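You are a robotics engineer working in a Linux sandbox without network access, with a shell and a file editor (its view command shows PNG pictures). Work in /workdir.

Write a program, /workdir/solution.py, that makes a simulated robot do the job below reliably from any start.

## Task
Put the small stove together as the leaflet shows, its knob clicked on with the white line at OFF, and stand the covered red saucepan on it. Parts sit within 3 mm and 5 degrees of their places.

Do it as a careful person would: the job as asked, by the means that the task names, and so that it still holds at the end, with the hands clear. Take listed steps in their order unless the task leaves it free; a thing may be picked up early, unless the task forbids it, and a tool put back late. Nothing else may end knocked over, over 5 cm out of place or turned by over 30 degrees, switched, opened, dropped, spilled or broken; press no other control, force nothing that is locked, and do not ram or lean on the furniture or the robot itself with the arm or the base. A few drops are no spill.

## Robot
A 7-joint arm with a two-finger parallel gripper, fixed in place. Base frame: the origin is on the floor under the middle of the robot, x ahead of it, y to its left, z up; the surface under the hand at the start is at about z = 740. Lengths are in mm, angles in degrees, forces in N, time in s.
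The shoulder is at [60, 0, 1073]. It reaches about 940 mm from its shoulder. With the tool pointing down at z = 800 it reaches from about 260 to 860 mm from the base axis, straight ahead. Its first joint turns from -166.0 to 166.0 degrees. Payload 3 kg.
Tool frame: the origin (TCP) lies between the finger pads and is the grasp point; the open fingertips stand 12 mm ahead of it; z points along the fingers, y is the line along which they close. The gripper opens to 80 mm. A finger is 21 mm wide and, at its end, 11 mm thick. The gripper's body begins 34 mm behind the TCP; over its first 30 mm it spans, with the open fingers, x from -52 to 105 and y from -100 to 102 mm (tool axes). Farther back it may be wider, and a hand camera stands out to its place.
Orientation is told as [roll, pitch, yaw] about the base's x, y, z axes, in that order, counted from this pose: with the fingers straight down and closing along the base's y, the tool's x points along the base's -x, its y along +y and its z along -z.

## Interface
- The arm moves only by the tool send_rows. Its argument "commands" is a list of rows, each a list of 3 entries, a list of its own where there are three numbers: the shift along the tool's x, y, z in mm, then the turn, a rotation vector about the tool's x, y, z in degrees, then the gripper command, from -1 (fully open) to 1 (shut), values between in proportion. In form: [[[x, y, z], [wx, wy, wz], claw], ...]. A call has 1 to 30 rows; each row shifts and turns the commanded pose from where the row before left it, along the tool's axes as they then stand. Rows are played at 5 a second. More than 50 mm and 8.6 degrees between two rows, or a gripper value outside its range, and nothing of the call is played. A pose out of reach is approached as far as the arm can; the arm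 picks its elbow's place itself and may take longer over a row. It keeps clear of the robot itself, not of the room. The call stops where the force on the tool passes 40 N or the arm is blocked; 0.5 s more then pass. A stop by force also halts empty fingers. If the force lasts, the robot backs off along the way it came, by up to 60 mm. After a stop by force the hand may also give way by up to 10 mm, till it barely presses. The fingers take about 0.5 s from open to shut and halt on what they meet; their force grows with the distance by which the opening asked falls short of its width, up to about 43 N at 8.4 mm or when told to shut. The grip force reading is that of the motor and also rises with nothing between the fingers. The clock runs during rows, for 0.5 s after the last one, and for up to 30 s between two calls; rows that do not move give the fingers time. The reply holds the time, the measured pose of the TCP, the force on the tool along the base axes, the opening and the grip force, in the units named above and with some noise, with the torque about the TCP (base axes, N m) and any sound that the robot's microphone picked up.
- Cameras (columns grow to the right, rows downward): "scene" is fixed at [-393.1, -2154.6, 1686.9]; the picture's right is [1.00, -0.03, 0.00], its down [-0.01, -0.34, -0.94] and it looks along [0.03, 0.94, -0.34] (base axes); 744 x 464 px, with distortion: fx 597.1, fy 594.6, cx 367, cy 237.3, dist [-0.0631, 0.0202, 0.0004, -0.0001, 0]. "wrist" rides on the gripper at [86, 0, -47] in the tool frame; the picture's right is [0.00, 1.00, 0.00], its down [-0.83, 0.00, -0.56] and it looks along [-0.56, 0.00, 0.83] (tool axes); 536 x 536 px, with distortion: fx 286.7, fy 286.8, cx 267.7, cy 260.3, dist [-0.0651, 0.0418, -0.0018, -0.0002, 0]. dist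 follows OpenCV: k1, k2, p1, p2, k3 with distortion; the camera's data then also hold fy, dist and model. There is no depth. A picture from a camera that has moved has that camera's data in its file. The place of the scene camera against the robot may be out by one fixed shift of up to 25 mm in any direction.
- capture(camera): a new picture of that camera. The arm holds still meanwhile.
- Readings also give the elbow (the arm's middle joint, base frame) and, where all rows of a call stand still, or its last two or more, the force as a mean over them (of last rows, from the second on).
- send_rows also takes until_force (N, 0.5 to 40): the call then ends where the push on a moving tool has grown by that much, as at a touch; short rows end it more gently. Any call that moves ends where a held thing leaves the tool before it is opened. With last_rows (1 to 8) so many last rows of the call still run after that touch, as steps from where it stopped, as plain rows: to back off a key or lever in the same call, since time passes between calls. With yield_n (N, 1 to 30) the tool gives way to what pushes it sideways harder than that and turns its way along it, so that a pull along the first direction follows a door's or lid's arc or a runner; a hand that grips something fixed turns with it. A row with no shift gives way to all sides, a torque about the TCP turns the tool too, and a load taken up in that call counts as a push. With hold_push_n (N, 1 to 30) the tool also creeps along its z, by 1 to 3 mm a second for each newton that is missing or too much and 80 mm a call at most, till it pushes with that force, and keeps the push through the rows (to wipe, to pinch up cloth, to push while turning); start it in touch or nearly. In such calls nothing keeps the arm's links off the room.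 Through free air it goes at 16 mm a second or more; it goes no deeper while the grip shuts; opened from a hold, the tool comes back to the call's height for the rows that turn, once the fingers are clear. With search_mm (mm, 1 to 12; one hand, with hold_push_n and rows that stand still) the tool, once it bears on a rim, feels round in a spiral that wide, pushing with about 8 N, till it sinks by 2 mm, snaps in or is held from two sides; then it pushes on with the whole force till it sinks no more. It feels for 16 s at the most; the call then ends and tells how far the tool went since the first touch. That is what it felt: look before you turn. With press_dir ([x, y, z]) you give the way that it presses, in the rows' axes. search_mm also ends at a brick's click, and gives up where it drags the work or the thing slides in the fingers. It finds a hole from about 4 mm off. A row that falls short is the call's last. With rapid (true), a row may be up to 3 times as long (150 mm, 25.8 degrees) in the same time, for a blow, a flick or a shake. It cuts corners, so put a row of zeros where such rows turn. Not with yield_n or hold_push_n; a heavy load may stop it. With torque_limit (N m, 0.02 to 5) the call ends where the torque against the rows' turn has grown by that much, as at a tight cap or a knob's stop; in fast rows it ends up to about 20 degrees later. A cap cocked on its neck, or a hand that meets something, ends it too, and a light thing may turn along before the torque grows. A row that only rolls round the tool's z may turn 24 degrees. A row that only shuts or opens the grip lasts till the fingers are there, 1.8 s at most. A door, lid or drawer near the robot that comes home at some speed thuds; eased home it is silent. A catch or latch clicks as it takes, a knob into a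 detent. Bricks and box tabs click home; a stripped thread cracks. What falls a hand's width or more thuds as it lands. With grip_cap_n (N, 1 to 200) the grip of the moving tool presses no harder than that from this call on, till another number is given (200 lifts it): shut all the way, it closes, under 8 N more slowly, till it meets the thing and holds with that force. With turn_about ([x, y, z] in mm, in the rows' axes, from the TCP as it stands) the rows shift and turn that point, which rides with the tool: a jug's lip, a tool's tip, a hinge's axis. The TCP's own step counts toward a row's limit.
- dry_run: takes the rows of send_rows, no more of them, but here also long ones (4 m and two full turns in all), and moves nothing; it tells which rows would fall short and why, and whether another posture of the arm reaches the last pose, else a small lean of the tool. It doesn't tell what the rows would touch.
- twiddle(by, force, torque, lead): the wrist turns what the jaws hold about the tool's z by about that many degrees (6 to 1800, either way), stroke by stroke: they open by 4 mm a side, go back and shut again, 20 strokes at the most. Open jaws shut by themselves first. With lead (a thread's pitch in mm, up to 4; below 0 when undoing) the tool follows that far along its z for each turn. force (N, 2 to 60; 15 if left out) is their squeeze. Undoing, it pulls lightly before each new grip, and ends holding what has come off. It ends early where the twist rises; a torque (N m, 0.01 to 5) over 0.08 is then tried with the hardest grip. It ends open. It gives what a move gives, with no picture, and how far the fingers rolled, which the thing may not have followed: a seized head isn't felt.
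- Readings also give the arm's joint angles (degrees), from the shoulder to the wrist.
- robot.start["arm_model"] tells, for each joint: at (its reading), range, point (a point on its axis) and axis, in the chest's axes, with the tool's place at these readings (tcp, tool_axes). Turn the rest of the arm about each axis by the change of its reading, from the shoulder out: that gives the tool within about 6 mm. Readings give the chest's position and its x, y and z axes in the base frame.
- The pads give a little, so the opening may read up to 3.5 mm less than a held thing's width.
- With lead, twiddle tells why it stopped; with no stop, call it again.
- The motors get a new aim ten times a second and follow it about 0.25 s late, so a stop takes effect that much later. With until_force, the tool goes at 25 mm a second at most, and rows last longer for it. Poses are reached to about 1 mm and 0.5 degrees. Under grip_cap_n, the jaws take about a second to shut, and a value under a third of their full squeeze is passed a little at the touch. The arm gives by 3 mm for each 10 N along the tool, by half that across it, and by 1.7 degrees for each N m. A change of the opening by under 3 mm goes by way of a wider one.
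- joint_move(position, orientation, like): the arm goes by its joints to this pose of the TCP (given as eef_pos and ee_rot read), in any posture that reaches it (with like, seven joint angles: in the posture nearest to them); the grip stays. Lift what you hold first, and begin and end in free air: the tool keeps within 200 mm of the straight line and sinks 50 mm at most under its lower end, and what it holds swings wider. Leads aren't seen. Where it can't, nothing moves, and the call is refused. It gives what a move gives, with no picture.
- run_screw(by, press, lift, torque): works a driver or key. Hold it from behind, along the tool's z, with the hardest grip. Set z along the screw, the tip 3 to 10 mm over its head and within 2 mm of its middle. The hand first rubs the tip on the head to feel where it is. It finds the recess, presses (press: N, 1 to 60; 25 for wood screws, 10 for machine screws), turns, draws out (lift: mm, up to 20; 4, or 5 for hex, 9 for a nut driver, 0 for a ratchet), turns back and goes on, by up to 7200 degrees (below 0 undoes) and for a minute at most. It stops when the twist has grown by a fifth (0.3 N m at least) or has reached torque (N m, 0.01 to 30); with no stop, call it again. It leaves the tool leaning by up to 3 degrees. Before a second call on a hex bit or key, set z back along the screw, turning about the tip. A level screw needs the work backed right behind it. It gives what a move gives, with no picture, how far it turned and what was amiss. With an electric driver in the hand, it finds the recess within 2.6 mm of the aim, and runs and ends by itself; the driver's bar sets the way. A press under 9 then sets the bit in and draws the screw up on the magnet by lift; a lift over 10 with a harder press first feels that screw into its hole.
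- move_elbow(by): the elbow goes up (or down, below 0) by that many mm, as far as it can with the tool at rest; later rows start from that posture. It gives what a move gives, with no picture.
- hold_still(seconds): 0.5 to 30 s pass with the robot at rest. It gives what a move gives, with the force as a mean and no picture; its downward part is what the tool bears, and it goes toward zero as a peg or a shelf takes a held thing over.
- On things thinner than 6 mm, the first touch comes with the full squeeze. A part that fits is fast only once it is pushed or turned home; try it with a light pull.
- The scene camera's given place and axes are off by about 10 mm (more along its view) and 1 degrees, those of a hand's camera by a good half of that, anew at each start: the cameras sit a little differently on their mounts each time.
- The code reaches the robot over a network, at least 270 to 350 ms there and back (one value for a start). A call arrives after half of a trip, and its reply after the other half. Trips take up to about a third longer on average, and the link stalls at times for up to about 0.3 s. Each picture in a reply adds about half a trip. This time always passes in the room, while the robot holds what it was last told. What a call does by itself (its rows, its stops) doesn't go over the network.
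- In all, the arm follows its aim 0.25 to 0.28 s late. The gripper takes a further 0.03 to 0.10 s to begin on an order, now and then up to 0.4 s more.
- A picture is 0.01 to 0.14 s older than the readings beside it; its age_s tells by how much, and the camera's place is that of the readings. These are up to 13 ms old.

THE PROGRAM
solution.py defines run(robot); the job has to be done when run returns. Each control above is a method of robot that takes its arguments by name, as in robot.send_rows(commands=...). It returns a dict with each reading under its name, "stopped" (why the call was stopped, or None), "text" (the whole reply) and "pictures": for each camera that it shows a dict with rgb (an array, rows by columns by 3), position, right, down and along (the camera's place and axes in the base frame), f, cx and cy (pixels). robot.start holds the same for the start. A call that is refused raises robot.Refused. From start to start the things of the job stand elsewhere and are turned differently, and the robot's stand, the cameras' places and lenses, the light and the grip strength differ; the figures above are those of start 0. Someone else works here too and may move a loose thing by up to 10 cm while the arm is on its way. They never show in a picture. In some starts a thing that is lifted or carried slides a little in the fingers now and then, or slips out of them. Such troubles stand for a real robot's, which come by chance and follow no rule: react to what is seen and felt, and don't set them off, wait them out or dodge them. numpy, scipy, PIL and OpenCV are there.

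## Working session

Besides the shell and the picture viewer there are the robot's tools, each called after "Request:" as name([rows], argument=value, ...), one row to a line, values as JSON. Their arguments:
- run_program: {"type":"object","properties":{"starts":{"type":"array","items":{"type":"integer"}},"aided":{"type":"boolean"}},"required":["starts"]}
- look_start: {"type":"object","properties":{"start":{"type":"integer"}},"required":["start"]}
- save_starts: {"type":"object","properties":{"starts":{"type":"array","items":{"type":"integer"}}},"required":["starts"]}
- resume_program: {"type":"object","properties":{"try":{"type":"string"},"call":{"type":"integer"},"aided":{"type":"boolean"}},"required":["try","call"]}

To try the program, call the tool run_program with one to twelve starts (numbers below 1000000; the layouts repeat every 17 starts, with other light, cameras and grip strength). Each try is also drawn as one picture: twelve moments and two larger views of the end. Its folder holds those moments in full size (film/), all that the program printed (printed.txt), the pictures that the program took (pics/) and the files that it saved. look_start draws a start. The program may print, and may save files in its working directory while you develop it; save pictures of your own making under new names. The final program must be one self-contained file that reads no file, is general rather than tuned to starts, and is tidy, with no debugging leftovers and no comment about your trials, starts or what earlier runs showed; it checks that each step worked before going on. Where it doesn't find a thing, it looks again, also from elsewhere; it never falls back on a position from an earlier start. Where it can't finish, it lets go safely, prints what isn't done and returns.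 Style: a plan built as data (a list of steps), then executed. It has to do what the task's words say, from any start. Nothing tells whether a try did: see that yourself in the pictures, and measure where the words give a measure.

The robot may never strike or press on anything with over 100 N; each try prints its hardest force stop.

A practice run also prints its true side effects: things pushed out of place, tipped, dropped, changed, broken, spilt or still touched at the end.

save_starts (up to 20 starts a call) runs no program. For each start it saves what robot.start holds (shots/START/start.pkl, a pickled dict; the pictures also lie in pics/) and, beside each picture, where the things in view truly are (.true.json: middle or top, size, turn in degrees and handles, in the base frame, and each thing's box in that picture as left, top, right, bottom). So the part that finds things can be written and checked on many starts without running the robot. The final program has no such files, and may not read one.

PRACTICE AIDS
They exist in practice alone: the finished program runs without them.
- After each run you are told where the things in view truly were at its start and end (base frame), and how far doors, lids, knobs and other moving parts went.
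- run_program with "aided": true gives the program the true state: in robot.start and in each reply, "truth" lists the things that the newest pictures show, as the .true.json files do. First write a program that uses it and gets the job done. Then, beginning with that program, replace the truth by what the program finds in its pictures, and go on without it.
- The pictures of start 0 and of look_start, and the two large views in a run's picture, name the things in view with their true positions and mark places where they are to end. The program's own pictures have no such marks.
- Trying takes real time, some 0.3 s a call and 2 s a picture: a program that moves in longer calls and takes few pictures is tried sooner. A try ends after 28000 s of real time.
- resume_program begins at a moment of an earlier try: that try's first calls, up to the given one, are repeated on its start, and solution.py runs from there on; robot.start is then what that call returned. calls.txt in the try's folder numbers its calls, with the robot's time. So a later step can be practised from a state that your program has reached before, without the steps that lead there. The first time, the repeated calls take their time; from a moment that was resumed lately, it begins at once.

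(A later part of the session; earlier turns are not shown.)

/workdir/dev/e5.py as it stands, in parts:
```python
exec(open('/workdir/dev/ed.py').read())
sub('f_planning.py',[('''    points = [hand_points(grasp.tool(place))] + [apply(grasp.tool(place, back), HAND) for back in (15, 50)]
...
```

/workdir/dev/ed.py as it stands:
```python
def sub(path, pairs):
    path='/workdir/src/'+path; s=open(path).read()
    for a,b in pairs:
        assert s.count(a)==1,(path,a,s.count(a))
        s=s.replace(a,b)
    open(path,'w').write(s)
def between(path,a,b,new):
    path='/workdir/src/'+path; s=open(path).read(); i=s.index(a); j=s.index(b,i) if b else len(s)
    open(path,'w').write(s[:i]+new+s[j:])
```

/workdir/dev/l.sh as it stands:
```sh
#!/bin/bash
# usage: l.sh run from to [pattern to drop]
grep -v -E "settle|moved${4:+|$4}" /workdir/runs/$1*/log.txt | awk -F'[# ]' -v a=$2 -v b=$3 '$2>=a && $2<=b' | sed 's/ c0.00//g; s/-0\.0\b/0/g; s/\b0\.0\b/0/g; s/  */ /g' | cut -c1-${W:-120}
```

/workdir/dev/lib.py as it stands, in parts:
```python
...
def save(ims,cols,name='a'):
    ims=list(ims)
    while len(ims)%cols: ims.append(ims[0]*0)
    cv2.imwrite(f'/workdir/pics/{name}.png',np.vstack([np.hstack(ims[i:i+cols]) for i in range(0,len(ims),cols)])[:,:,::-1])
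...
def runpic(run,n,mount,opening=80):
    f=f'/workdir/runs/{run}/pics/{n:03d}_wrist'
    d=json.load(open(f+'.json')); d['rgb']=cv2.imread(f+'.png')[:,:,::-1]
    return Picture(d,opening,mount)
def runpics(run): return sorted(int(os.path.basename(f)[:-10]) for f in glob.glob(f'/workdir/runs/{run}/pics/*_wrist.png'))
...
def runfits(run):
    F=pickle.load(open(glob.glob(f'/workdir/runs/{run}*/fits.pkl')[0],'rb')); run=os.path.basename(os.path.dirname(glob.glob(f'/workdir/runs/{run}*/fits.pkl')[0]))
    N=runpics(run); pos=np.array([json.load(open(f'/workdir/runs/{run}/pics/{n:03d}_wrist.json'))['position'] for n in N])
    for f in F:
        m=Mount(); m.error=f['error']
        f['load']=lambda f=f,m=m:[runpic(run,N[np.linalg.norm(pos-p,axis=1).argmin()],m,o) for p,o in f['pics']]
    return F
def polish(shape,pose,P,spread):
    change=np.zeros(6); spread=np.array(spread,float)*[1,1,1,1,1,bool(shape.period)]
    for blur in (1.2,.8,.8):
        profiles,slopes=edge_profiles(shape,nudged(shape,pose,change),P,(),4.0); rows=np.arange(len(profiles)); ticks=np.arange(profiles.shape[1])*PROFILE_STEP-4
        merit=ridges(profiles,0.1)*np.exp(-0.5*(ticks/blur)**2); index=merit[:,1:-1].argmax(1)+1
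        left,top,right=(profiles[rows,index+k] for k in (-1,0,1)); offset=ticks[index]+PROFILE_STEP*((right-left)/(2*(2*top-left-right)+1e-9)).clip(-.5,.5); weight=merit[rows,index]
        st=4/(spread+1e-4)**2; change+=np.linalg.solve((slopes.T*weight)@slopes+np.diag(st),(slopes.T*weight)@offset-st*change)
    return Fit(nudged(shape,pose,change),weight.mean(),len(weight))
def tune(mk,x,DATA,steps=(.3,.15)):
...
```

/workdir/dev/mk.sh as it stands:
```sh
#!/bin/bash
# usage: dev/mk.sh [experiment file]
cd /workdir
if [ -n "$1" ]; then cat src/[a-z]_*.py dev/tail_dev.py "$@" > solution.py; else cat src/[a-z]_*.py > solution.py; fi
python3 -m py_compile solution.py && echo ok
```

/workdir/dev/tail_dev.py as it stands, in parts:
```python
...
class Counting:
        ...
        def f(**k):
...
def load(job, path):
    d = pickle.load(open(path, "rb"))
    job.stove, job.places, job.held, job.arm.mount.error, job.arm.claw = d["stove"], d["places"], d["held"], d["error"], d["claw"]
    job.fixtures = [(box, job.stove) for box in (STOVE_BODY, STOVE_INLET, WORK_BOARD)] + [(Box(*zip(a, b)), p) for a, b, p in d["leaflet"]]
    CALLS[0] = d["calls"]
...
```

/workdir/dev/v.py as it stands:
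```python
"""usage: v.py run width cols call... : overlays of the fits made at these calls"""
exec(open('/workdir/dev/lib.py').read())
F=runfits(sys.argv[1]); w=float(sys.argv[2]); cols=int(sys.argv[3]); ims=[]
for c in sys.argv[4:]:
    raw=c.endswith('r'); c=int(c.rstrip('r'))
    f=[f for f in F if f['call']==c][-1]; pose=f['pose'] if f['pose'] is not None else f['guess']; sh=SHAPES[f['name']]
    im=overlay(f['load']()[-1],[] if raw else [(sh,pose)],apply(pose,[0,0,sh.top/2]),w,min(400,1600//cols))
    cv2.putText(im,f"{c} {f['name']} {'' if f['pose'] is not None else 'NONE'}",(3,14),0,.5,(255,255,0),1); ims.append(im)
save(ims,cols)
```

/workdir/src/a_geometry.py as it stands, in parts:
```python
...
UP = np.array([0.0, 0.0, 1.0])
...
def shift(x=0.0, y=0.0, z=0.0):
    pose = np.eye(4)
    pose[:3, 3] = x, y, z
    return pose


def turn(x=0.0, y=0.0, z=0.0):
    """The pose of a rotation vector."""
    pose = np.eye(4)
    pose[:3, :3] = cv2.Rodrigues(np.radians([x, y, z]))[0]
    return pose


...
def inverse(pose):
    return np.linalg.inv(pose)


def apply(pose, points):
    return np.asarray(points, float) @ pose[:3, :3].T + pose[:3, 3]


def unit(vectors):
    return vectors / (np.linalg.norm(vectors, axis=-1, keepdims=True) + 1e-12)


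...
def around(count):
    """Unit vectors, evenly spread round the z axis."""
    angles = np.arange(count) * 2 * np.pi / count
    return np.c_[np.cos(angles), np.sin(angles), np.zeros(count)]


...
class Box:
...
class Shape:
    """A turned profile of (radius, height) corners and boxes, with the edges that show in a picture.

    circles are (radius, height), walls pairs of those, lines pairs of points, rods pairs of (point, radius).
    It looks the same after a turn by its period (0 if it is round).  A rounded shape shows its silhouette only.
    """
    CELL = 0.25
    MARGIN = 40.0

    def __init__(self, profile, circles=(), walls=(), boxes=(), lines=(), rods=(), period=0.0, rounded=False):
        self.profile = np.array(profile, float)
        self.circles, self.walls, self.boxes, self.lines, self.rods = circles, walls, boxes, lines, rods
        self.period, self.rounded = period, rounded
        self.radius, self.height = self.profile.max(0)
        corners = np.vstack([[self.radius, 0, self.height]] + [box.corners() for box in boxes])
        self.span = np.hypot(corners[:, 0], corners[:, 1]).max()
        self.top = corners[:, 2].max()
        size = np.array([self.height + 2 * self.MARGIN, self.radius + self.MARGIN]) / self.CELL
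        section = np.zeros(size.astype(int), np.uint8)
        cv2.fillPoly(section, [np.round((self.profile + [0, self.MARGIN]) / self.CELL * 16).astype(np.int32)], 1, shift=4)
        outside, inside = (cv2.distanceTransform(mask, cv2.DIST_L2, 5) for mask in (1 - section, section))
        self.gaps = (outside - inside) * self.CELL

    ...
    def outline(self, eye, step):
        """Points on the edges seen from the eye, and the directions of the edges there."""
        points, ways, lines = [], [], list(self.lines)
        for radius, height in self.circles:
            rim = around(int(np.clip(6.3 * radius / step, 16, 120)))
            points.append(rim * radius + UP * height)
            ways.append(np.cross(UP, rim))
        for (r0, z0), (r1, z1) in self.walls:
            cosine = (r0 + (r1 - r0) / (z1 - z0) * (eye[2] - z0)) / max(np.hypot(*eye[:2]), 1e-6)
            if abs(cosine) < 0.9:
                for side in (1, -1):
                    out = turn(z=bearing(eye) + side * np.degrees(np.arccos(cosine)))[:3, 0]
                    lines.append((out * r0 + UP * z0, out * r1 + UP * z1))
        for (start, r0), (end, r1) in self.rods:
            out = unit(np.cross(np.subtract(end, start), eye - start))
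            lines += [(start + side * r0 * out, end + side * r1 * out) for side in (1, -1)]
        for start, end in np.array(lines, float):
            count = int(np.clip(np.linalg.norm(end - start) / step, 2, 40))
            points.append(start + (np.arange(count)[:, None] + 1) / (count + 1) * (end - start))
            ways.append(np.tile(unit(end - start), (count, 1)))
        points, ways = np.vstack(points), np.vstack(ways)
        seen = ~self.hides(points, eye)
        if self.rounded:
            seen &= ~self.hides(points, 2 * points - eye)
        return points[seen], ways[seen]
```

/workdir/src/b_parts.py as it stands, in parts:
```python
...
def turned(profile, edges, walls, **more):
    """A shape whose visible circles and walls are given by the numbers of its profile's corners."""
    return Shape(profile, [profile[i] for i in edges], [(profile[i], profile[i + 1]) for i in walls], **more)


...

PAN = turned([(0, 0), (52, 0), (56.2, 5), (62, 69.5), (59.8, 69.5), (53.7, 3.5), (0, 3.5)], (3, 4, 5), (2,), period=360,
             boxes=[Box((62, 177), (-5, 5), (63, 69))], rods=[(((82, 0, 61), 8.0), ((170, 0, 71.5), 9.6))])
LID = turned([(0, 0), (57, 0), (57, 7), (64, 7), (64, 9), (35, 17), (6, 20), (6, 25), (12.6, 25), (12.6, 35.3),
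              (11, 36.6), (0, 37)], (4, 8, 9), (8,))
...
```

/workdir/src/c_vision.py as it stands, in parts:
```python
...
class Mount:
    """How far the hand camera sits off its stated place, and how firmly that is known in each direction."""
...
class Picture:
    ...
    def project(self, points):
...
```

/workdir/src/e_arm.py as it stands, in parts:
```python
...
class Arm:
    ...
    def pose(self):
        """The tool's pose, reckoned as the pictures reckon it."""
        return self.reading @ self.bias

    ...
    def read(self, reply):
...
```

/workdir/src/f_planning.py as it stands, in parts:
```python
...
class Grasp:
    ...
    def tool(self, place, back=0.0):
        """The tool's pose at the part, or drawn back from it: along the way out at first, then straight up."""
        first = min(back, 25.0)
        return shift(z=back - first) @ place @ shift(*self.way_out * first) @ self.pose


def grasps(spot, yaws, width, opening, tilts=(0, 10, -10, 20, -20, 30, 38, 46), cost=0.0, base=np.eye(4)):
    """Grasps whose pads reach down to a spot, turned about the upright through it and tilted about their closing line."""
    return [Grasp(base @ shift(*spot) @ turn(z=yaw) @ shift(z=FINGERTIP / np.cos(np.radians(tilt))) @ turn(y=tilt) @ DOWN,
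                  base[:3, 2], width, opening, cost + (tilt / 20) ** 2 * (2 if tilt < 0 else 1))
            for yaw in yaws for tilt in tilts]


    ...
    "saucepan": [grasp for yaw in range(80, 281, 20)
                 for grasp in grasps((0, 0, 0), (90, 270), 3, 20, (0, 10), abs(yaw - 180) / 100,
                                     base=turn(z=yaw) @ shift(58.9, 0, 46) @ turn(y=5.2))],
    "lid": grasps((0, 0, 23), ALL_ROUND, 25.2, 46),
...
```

```bash
cd /workdir && for s in 11 12; do n=$(grep -n "STEP saucepan 1" runs/027_start$s/log.txt | cut -d'#' -f2 | cut -d' ' -f1); W=120 dev/l.sh 027_start$s $n 999 "measure (burner|flame|drip|knob)|at grasp|measure lid [123] " | head -42; grep " stove (" runs/027_start$s/log.txt; echo; done
```

```text
#264 remeasure pan support [s0.74 n2011] (0.1 -0.1 0|0.1 -0.1 0)
#264 STEP saucepan 1
#266 grasp saucepan 1.2 (512.1 296.9 804.4|-4.7 1.4 -33.1) 3 True
#268 measure saucepan 1 [s0.75 n432] (-0.2 -0.8 0|-0.3 -0.1 0.1) 0
#270 measure saucepan 2 [s0.70 c0.15 n820] (0.2 0.1 -0.2|0 0 0.1) 0
#276 measure saucepan 3 [s0.63 c0.14 n1020] (-0.1 0.1 0.1|0 0 0) 0
#277 gripped 4.9 [0.3 0.1 1.0] (-0.1 0 0.1|-0.6 0.1 0)
#280 held saucepan [s0.51 c1.00 n168] (-0.8 -0.5 2.4|-1.3 -0.4 0)
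#285 held saucepan [s0.56 c1.00 n162] (-1.2 1.5 0.7|0.7 0.6 0.2)
#288 held saucepan [s0.58 c1.00 n161] (-0.9 0 0.6|0.1 0 0)
#288 remeasure pan support [s0.71 n965] (0 0 0.1|0 0.1 0)
#290 held saucepan [s0.56 c1.00 n162] (0.5 0.1 -0.1|-0.1 0 0)
#292 down stopped in row 9: [0 0.3 -3.4] (0.1 0.9 2.2|0.2 -0.1 -0.1)
#299 measure saucepan 2 [s0.67 c0.96 n818] (2.2 -1.7 -2.3|-0.2 0.1 0.2) 0
#299 seated (2.6 -0.5 -0.1|0 0 0.1)
#299 STEP saucepan 2
#301 grasp saucepan 0.16 (419.5 426.0 943.0|5.1 1.2 27.2) 3 True
#303 measure saucepan 1 [s0.70 c0.85 n400] (0.1 -0.1 0.2|0 0 0.1) 0
#305 measure saucepan 2 [s0.66 c0.91 n713] (0 -0.1 -0.1|0 0 0) 0
#309 measure saucepan 3 [s0.61 c0.93 n881] (-0.1 0.1 -0.1|0 0 0) 0
#310 gripped 4.8 [1.0 -0.1 0] (-0.1 0 0|0.2 0 0)
#313 held saucepan [s0.56 c1.00 n130] (-0.2 3.0 2.2|1.0 -1.4 0)
#317 held saucepan [s0.53 c1.00 n131] (-2.1 0.7 0.9|0.1 -0.1 0)
#320 held saucepan [s0.55 c1.00 n134] (-0.2 -0.7 -0.5|-0.1 0.4 0)
#320 remeasure pan support [s0.67 n884] (0.2 -0.4 0|-0.1 0 -0.2)
#322 held saucepan [s0.58 c1.00 n138] (1.4 -1.0 -1.4|-0.8 0.4 0)
#324 down stopped in row 11: [-0.5 0.6 -3.2] (0.1 0 0|0.1 -0.2 -0.2)
#331 measure saucepan 2 [s0.62 c0.91 n705] (0.1 -1.3 0|-0.1 0.2 0.7) 0
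#331 seated (0.3 -1.0 -0.1|0 0 0.5)
#331 STEP lid 1
#333 grasp lid 0.37 (584.7 348.0 780.9|-0.1 10.3 0) 25.2 True
#342 gripped 25.0 [-0.5 0.1 -0.2] (0.1 0 0.2|0 0 0.1)
#345 held lid [s0.75 c0.83 n149] (0.2 0 0|0.1 -0.4 0)
#349 held lid [s0.73 c0.85 n150] (0.2 0.1 -0.1|0 -0.3 0)
#352 held lid [s0.72 c0.84 n148] (0.1 0 0|0.1 -0.3 0)
#352 remeasure saucepan [s0.83 n357] (0.4 0 0.4|-0.2 -0.2 0.1)
#354 held lid [s0.72 c0.85 n148] (0.1 0 0|0.1 -0.3 0)
#355 down stopped in row 14: [0.2 0.3 0.2] (-0.3 -0.8 0.2|-0.1 0.1 -0.1)
#362 seated (1.0 -0.6 0.5|0 0 59.9)
#372 remeasure lid [s0.79 n509] (-0.3 0 -0.1|-0.1 0 0)
#372 remeasure saucepan [s0.67 n212] (-0.1 0.5 -0.3|0.2 0.5 -0.2)
#372 remeasure pan support [s0.70 n1039] (-0.2 0.4 -0.3|0.1 0.2 0.1)
#62 stove (392.6 476.9 746.0|0.0 0.0 47.1)

#307 remeasure pan support [s0.72 n2035] (-0.3 0.2 0|0 0 -0.1)
#307 STEP saucepan 1
#309 grasp saucepan 1.14 (615.5 275.6 804.6|-4.8 1.7 -33.4) 3 True
#311 measure saucepan 1 [s0.71 n429] (0.7 -0.4 -0.2|-0.1 -0.3 0.1) 0
#313 measure saucepan 2 [s0.66 c0.11 n793] (0.1 0.2 0|0 0 0) 0
#319 measure saucepan 3 [s0.60 c0.11 n938] (-0.1 0.1 0.3|0 0 0) 0
#320 gripped 4.6 [0.8 0.4 -0.4] (-0.1 0 -0.2|-0.4 0 0)
#323 held saucepan [s0.56 c1.00 n112] (-2.1 1.1 3.4|-1.3 -0.1 0)
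#328 held saucepan [s0.47 c1.00 n117] (0.8 0.5 -0.8|1.2 -0.7 0)
#331 held saucepan [s0.50 c1.00 n119] (-0.9 -0.4 -0.1|-0.3 0.4 0)
#331 remeasure pan support [s0.73 n933] (0.6 -0.3 -0.4|0.1 -0.2 0)
#333 held saucepan [s0.56 c1.00 n120] (0.8 -1.1 -1.1|-0.7 0.3 0)
#335 down stopped in row 10: [-0.7 -1.5 -2.1] (-0.1 0.2 0.5|0 -0.2 0.1)
#342 measure saucepan 2 [s0.65 c0.93 n801] (2.0 -0.3 -0.7|0 0.2 0.5) 0
#342 seated (2.4 -0.3 -0.2|0 0 0.6)
#342 STEP saucepan 2
#344 grasp saucepan 0.12 (525.0 405.4 942.9|5.1 1.2 27.1) 3 True
#346 measure saucepan 1 [s0.70 c0.87 n406] (-0.3 0.2 0.1|0 0 0.2) 0
#348 measure saucepan 2 [s0.63 c0.93 n726] (0.2 -0.1 -0.2|0 0 0) 0
#354 measure saucepan 3 [s0.60 c0.94 n877] (0 0 0|0 0 0) 0
#355 gripped 5.0 [1.1 -0.4 0.1] (0.1 -0.5 0.4|0.1 -0.3 0)
#358 held saucepan [s0.49 c1.00 n129] (-2.4 3.1 0|2.6 0.5 0)
#362 held saucepan [s0.54 c1.00 n117] (1.7 -0.9 2.1|-2.1 -1.3 0)
#365 held saucepan [s0.52 c1.00 n116] (-0.1 -0.4 -0.1|-0.1 0 0)
#365 remeasure pan support [s0.70 n875] (-0.6 -0.1 0|-0.2 0.1 -0.1)
#367 held saucepan [s0.52 c1.00 n110] (-1.1 0.1 2.0|0.1 -0.2 0)
#370 down stopped in row 8: [-1.1 -1.1 -1.9] (-0.6 -0.5 2.9|0 0.1 -0.1)
#377 measure saucepan 2 [s0.63 c0.92 n710] (1.8 -1.4 -2.5|0 -0.1 0) 0
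#377 seated (1.6 -2.0 0.4|0 0 -0.1)
#377 STEP saucepan 3
#379 grasp saucepan 0.12 (526.3 405.1 943.6|5.1 1.2 26.5) 3 True
#381 measure saucepan 1 [s0.71 c0.88 n407] (-0.2 0 -0.5|0 0 0) 0
#383 measure saucepan 2 [s0.65 c0.93 n737] (0.1 -0.1 -0.2|0 0 0) 0
#387 measure saucepan 3 [s0.60 c0.95 n890] (0 0 0|0 0 0) 0
#388 gripped 4.9 [0.9 -0.9 0.2] (0.1 0 0.1|0.5 0.1 0)
#391 held saucepan [s0.54 c1.00 n112] (-2.5 2.8 2.7|0.7 -0.8 0)
#395 held saucepan [s0.56 c1.00 n112] (0.1 0 0|0 0 0)
#398 held saucepan [s0.45 c1.00 n119] (0.1 -0.8 0.6|-1.0 0.2 0)
#398 remeasure pan support [s0.70 n885] (0.2 0.1 -0.1|0 0 -0.1)
#400 held saucepan [s0.51 c1.00 n114] (0.5 0.2 0|0.5 -0.6 0)
#401 down stopped in row 9: [0.3 -0.3 -1.5] (-0.2 0.2 2.8|0.4 -0.4 -0.1)
#408 measure saucepan 2 [s0.62 c0.91 n718] (1.1 -1.8 -2.5|-0.4 0.4 0.3) 0
#63 stove (498.4 456.5 746.0|0.0 0.0 46.6)
```

```bash
cd /workdir && cat > dev/t40.py <<'EOF'
exec(open('/workdir/dev/lib.py').read())
def find(run,call):
    F=runfits(run); f=[f for f in F if f['call']==call][-1]
    N=runpics(run); pos=np.array([json.load(open(f'/workdir/runs/{run}/pics/{n:03d}_wrist.json'))['position'] for n in N])
    k=np.linalg.norm(pos-f['pics'][-1][0],axis=1).argmin(); m=Mount(); m.error=f['error']
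    return f,m,N[k:]
if __name__=='__main__' and len(sys.argv)>2:
    run=sys.argv[1]; f,m,N=find(run,int(sys.argv[2]))
    p0=runpic(run,N[0],m,20); G=inverse(f['pose'])@p0.tool
    ims=[]
    for n in (N[0],N[1],N[4]):
        p=runpic(run,n,m,20 if n==N[0] else 5); guess=p.tool@inverse(G)
        im=p.rgb.copy()
        pts,_=PAN.outline(apply(inverse(guess),p.eye),4)
        for x,y in p.project(apply(guess,pts)): cv2.circle(im,(int(x),int(y)),1,(0,255,0),-1)
        ims.append(im)
    save(ims,3)
EOF
python3 dev/t40.py 027_start12 319
```

```text
(no output)
```

View /workdir/pics/a.png

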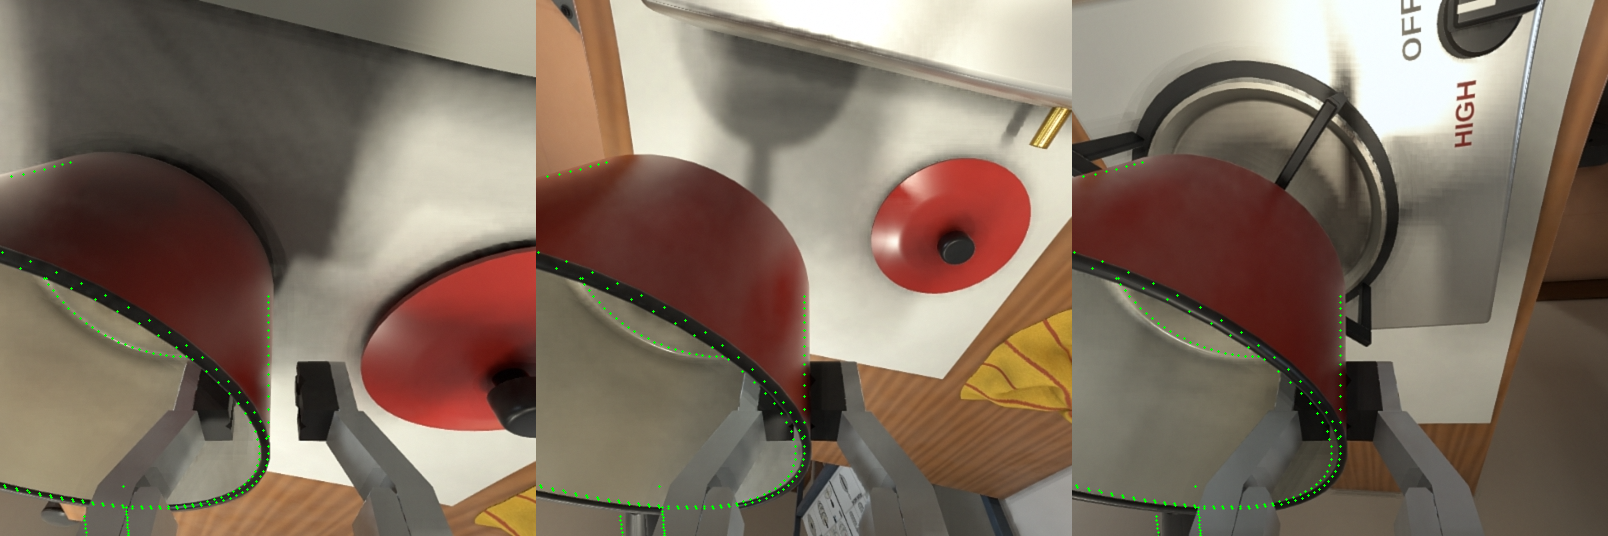

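```bash
cd /workdir && python3 - <<'EOF'
exec(open('/workdir/dev/ed.py').read())
sub('a_geometry.py',[
('''    circles are (radius, height), walls pairs of those, lines pairs of points, rods pairs of (point, radius).
''','''    circles are (radius, height), walls pairs of those, beads (radius, height, radius of the rounding), lines pairs of
    points, rods pairs of (point, radius).
'''),
('def __init__(self, profile, circles=(), walls=(), boxes=(), lines=(), rods=(), period=0.0, rounded=False):',
 'def __init__(self, profile, circles=(), walls=(), beads=(), boxes=(), lines=(), rods=(), period=0.0, rounded=False):'),
('''        self.circles, self.walls, self.boxes, self.lines, self.rods = circles, walls, boxes, lines, rods
''','''        self.beads = [(*circle, 0.0) for circle in circles] + list(beads)
        self.walls, self.boxes, self.lines, self.rods = walls, boxes, lines, rods
'''),
('''        for radius, height in self.circles:
            rim = around(int(np.clip(6.3 * radius / step, 16, 120)))
            points.append(rim * radius + UP * height)
            ways.append(np.cross(UP, rim))
''','''        for radius, height, rounding in self.beads:
            rim = around(int(np.clip(6.3 * radius / step, 16, 120)))
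            core, way = rim * radius + UP * height, np.cross(UP, rim)
            for side in {rounding, -rounding}:
                points.append(core + side * unit(np.cross(way, eye - core)))
                ways.append(way)
'''),
])
EOF
cat > dev/t41.py <<'EOF'
exec(open('/workdir/dev/lib.py').read())
DATA=[]
for run in ('027_start12','027_start11','027_start3','027_start5','026_start4','026_start6'):
    F=[f for f in runfits(run) if f['name']=='saucepan' and f['pose'] is not None and len(f['pics'])==3]
    for f in F[:2 if run in('027_start12',) else 1]:
        DATA.append((f['load'](),f['pose'],(1.5,1.5,1,0,0,1)))
def mk(x):
    rb,zb,pb, rr,zr,pr, w0,w1, ri,zi = x
    prof=[(0,0),(rb,0),(rb+.7*pb,zb-.7*pb),(w0,5),(w1,67),(rr+pr-.3,zr),(rr,zr+pr-.3),(rr-pr+.3,zr),(ri,zi),(0,zi)]
    return Shape(prof,[prof[8]],[(prof[3],prof[4])],beads=[(rb,zb,pb),(rr,zr,pr)],period=360,boxes=PAN.boxes,rods=PAN.rods)
print([round(polish(PAN,g,P,sp).score,2) for P,g,sp in DATA])
x,R=tune(mk,[52,4.5,4.5,61,68.5,1.6,56.4,62,53.7,3.5],DATA,(.5,.25,.12))
print([round(r.score,2) for r in R],[ (inverse(d[1])@r.pose)[:3,3].round(1) for r,d in zip(R,DATA)], [round(r.pose[2,3],1) for r in R])
ims=[]
for k in (0,4,5):
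    p=DATA[k][0][-1]; im=p.rgb.copy(); pose=R[k].pose
    pts,_=mk(x).outline(apply(inverse(pose),p.eye),4)
    for u,v in p.project(apply(pose,pts)): cv2.circle(im,(int(u*16),int(v*16)),12,(0,255,0),-1,cv2.LINE_AA,4)
    ims.append(im)
save(ims,3)
EOF
time python3 dev/t41.py
```

```text
[np.float64(0.6), np.float64(0.6), np.float64(0.63), np.float64(0.65), np.float64(0.6), np.float64(0.69), np.float64(0.68)]
[52.   4.5  4.5 61.  68.5  1.6 56.4 62.  53.7  3.5] 0.38800008768194977
[53.5  2.5  4.  61.  69.   1.1 58.4 62.  53.7  4. ] 0.6709737474210221
[53.25  2.5   4.   61.   69.5   1.1  58.15 61.75 53.7   4.  ] 0.6996511486483401
[53.25  2.5   4.   60.88 69.62  1.1  58.15 61.87 53.7   4.  ] 0.7186127549168632
[np.float64(0.72), np.float64(0.7), np.float64(0.78), np.float64(0.71), np.float64(0.7), np.float64(0.7), np.float64(0.73)] [array([-0.1, -0.1,  0. ]), array([-0. ,  0.1,  0.4]), array([-0.1,  0. ,  0.2]), array([-0.1, -0.1,  0.3]), array([-0.1, -0. ,  0.3]), array([-0.2, -0. ,  0.4]), array([-0.1, -0. ,  0.2])] [np.float64(746.6), np.float64(885.3), np.float64(746.3), np.float64(746.2), np.float64(746.4), np.float64(746.3), np.float64(746.7)]
real	1m21.857s
user	1m19.321s
sys	0m0.350s
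```

View /workdir/pics/a.png

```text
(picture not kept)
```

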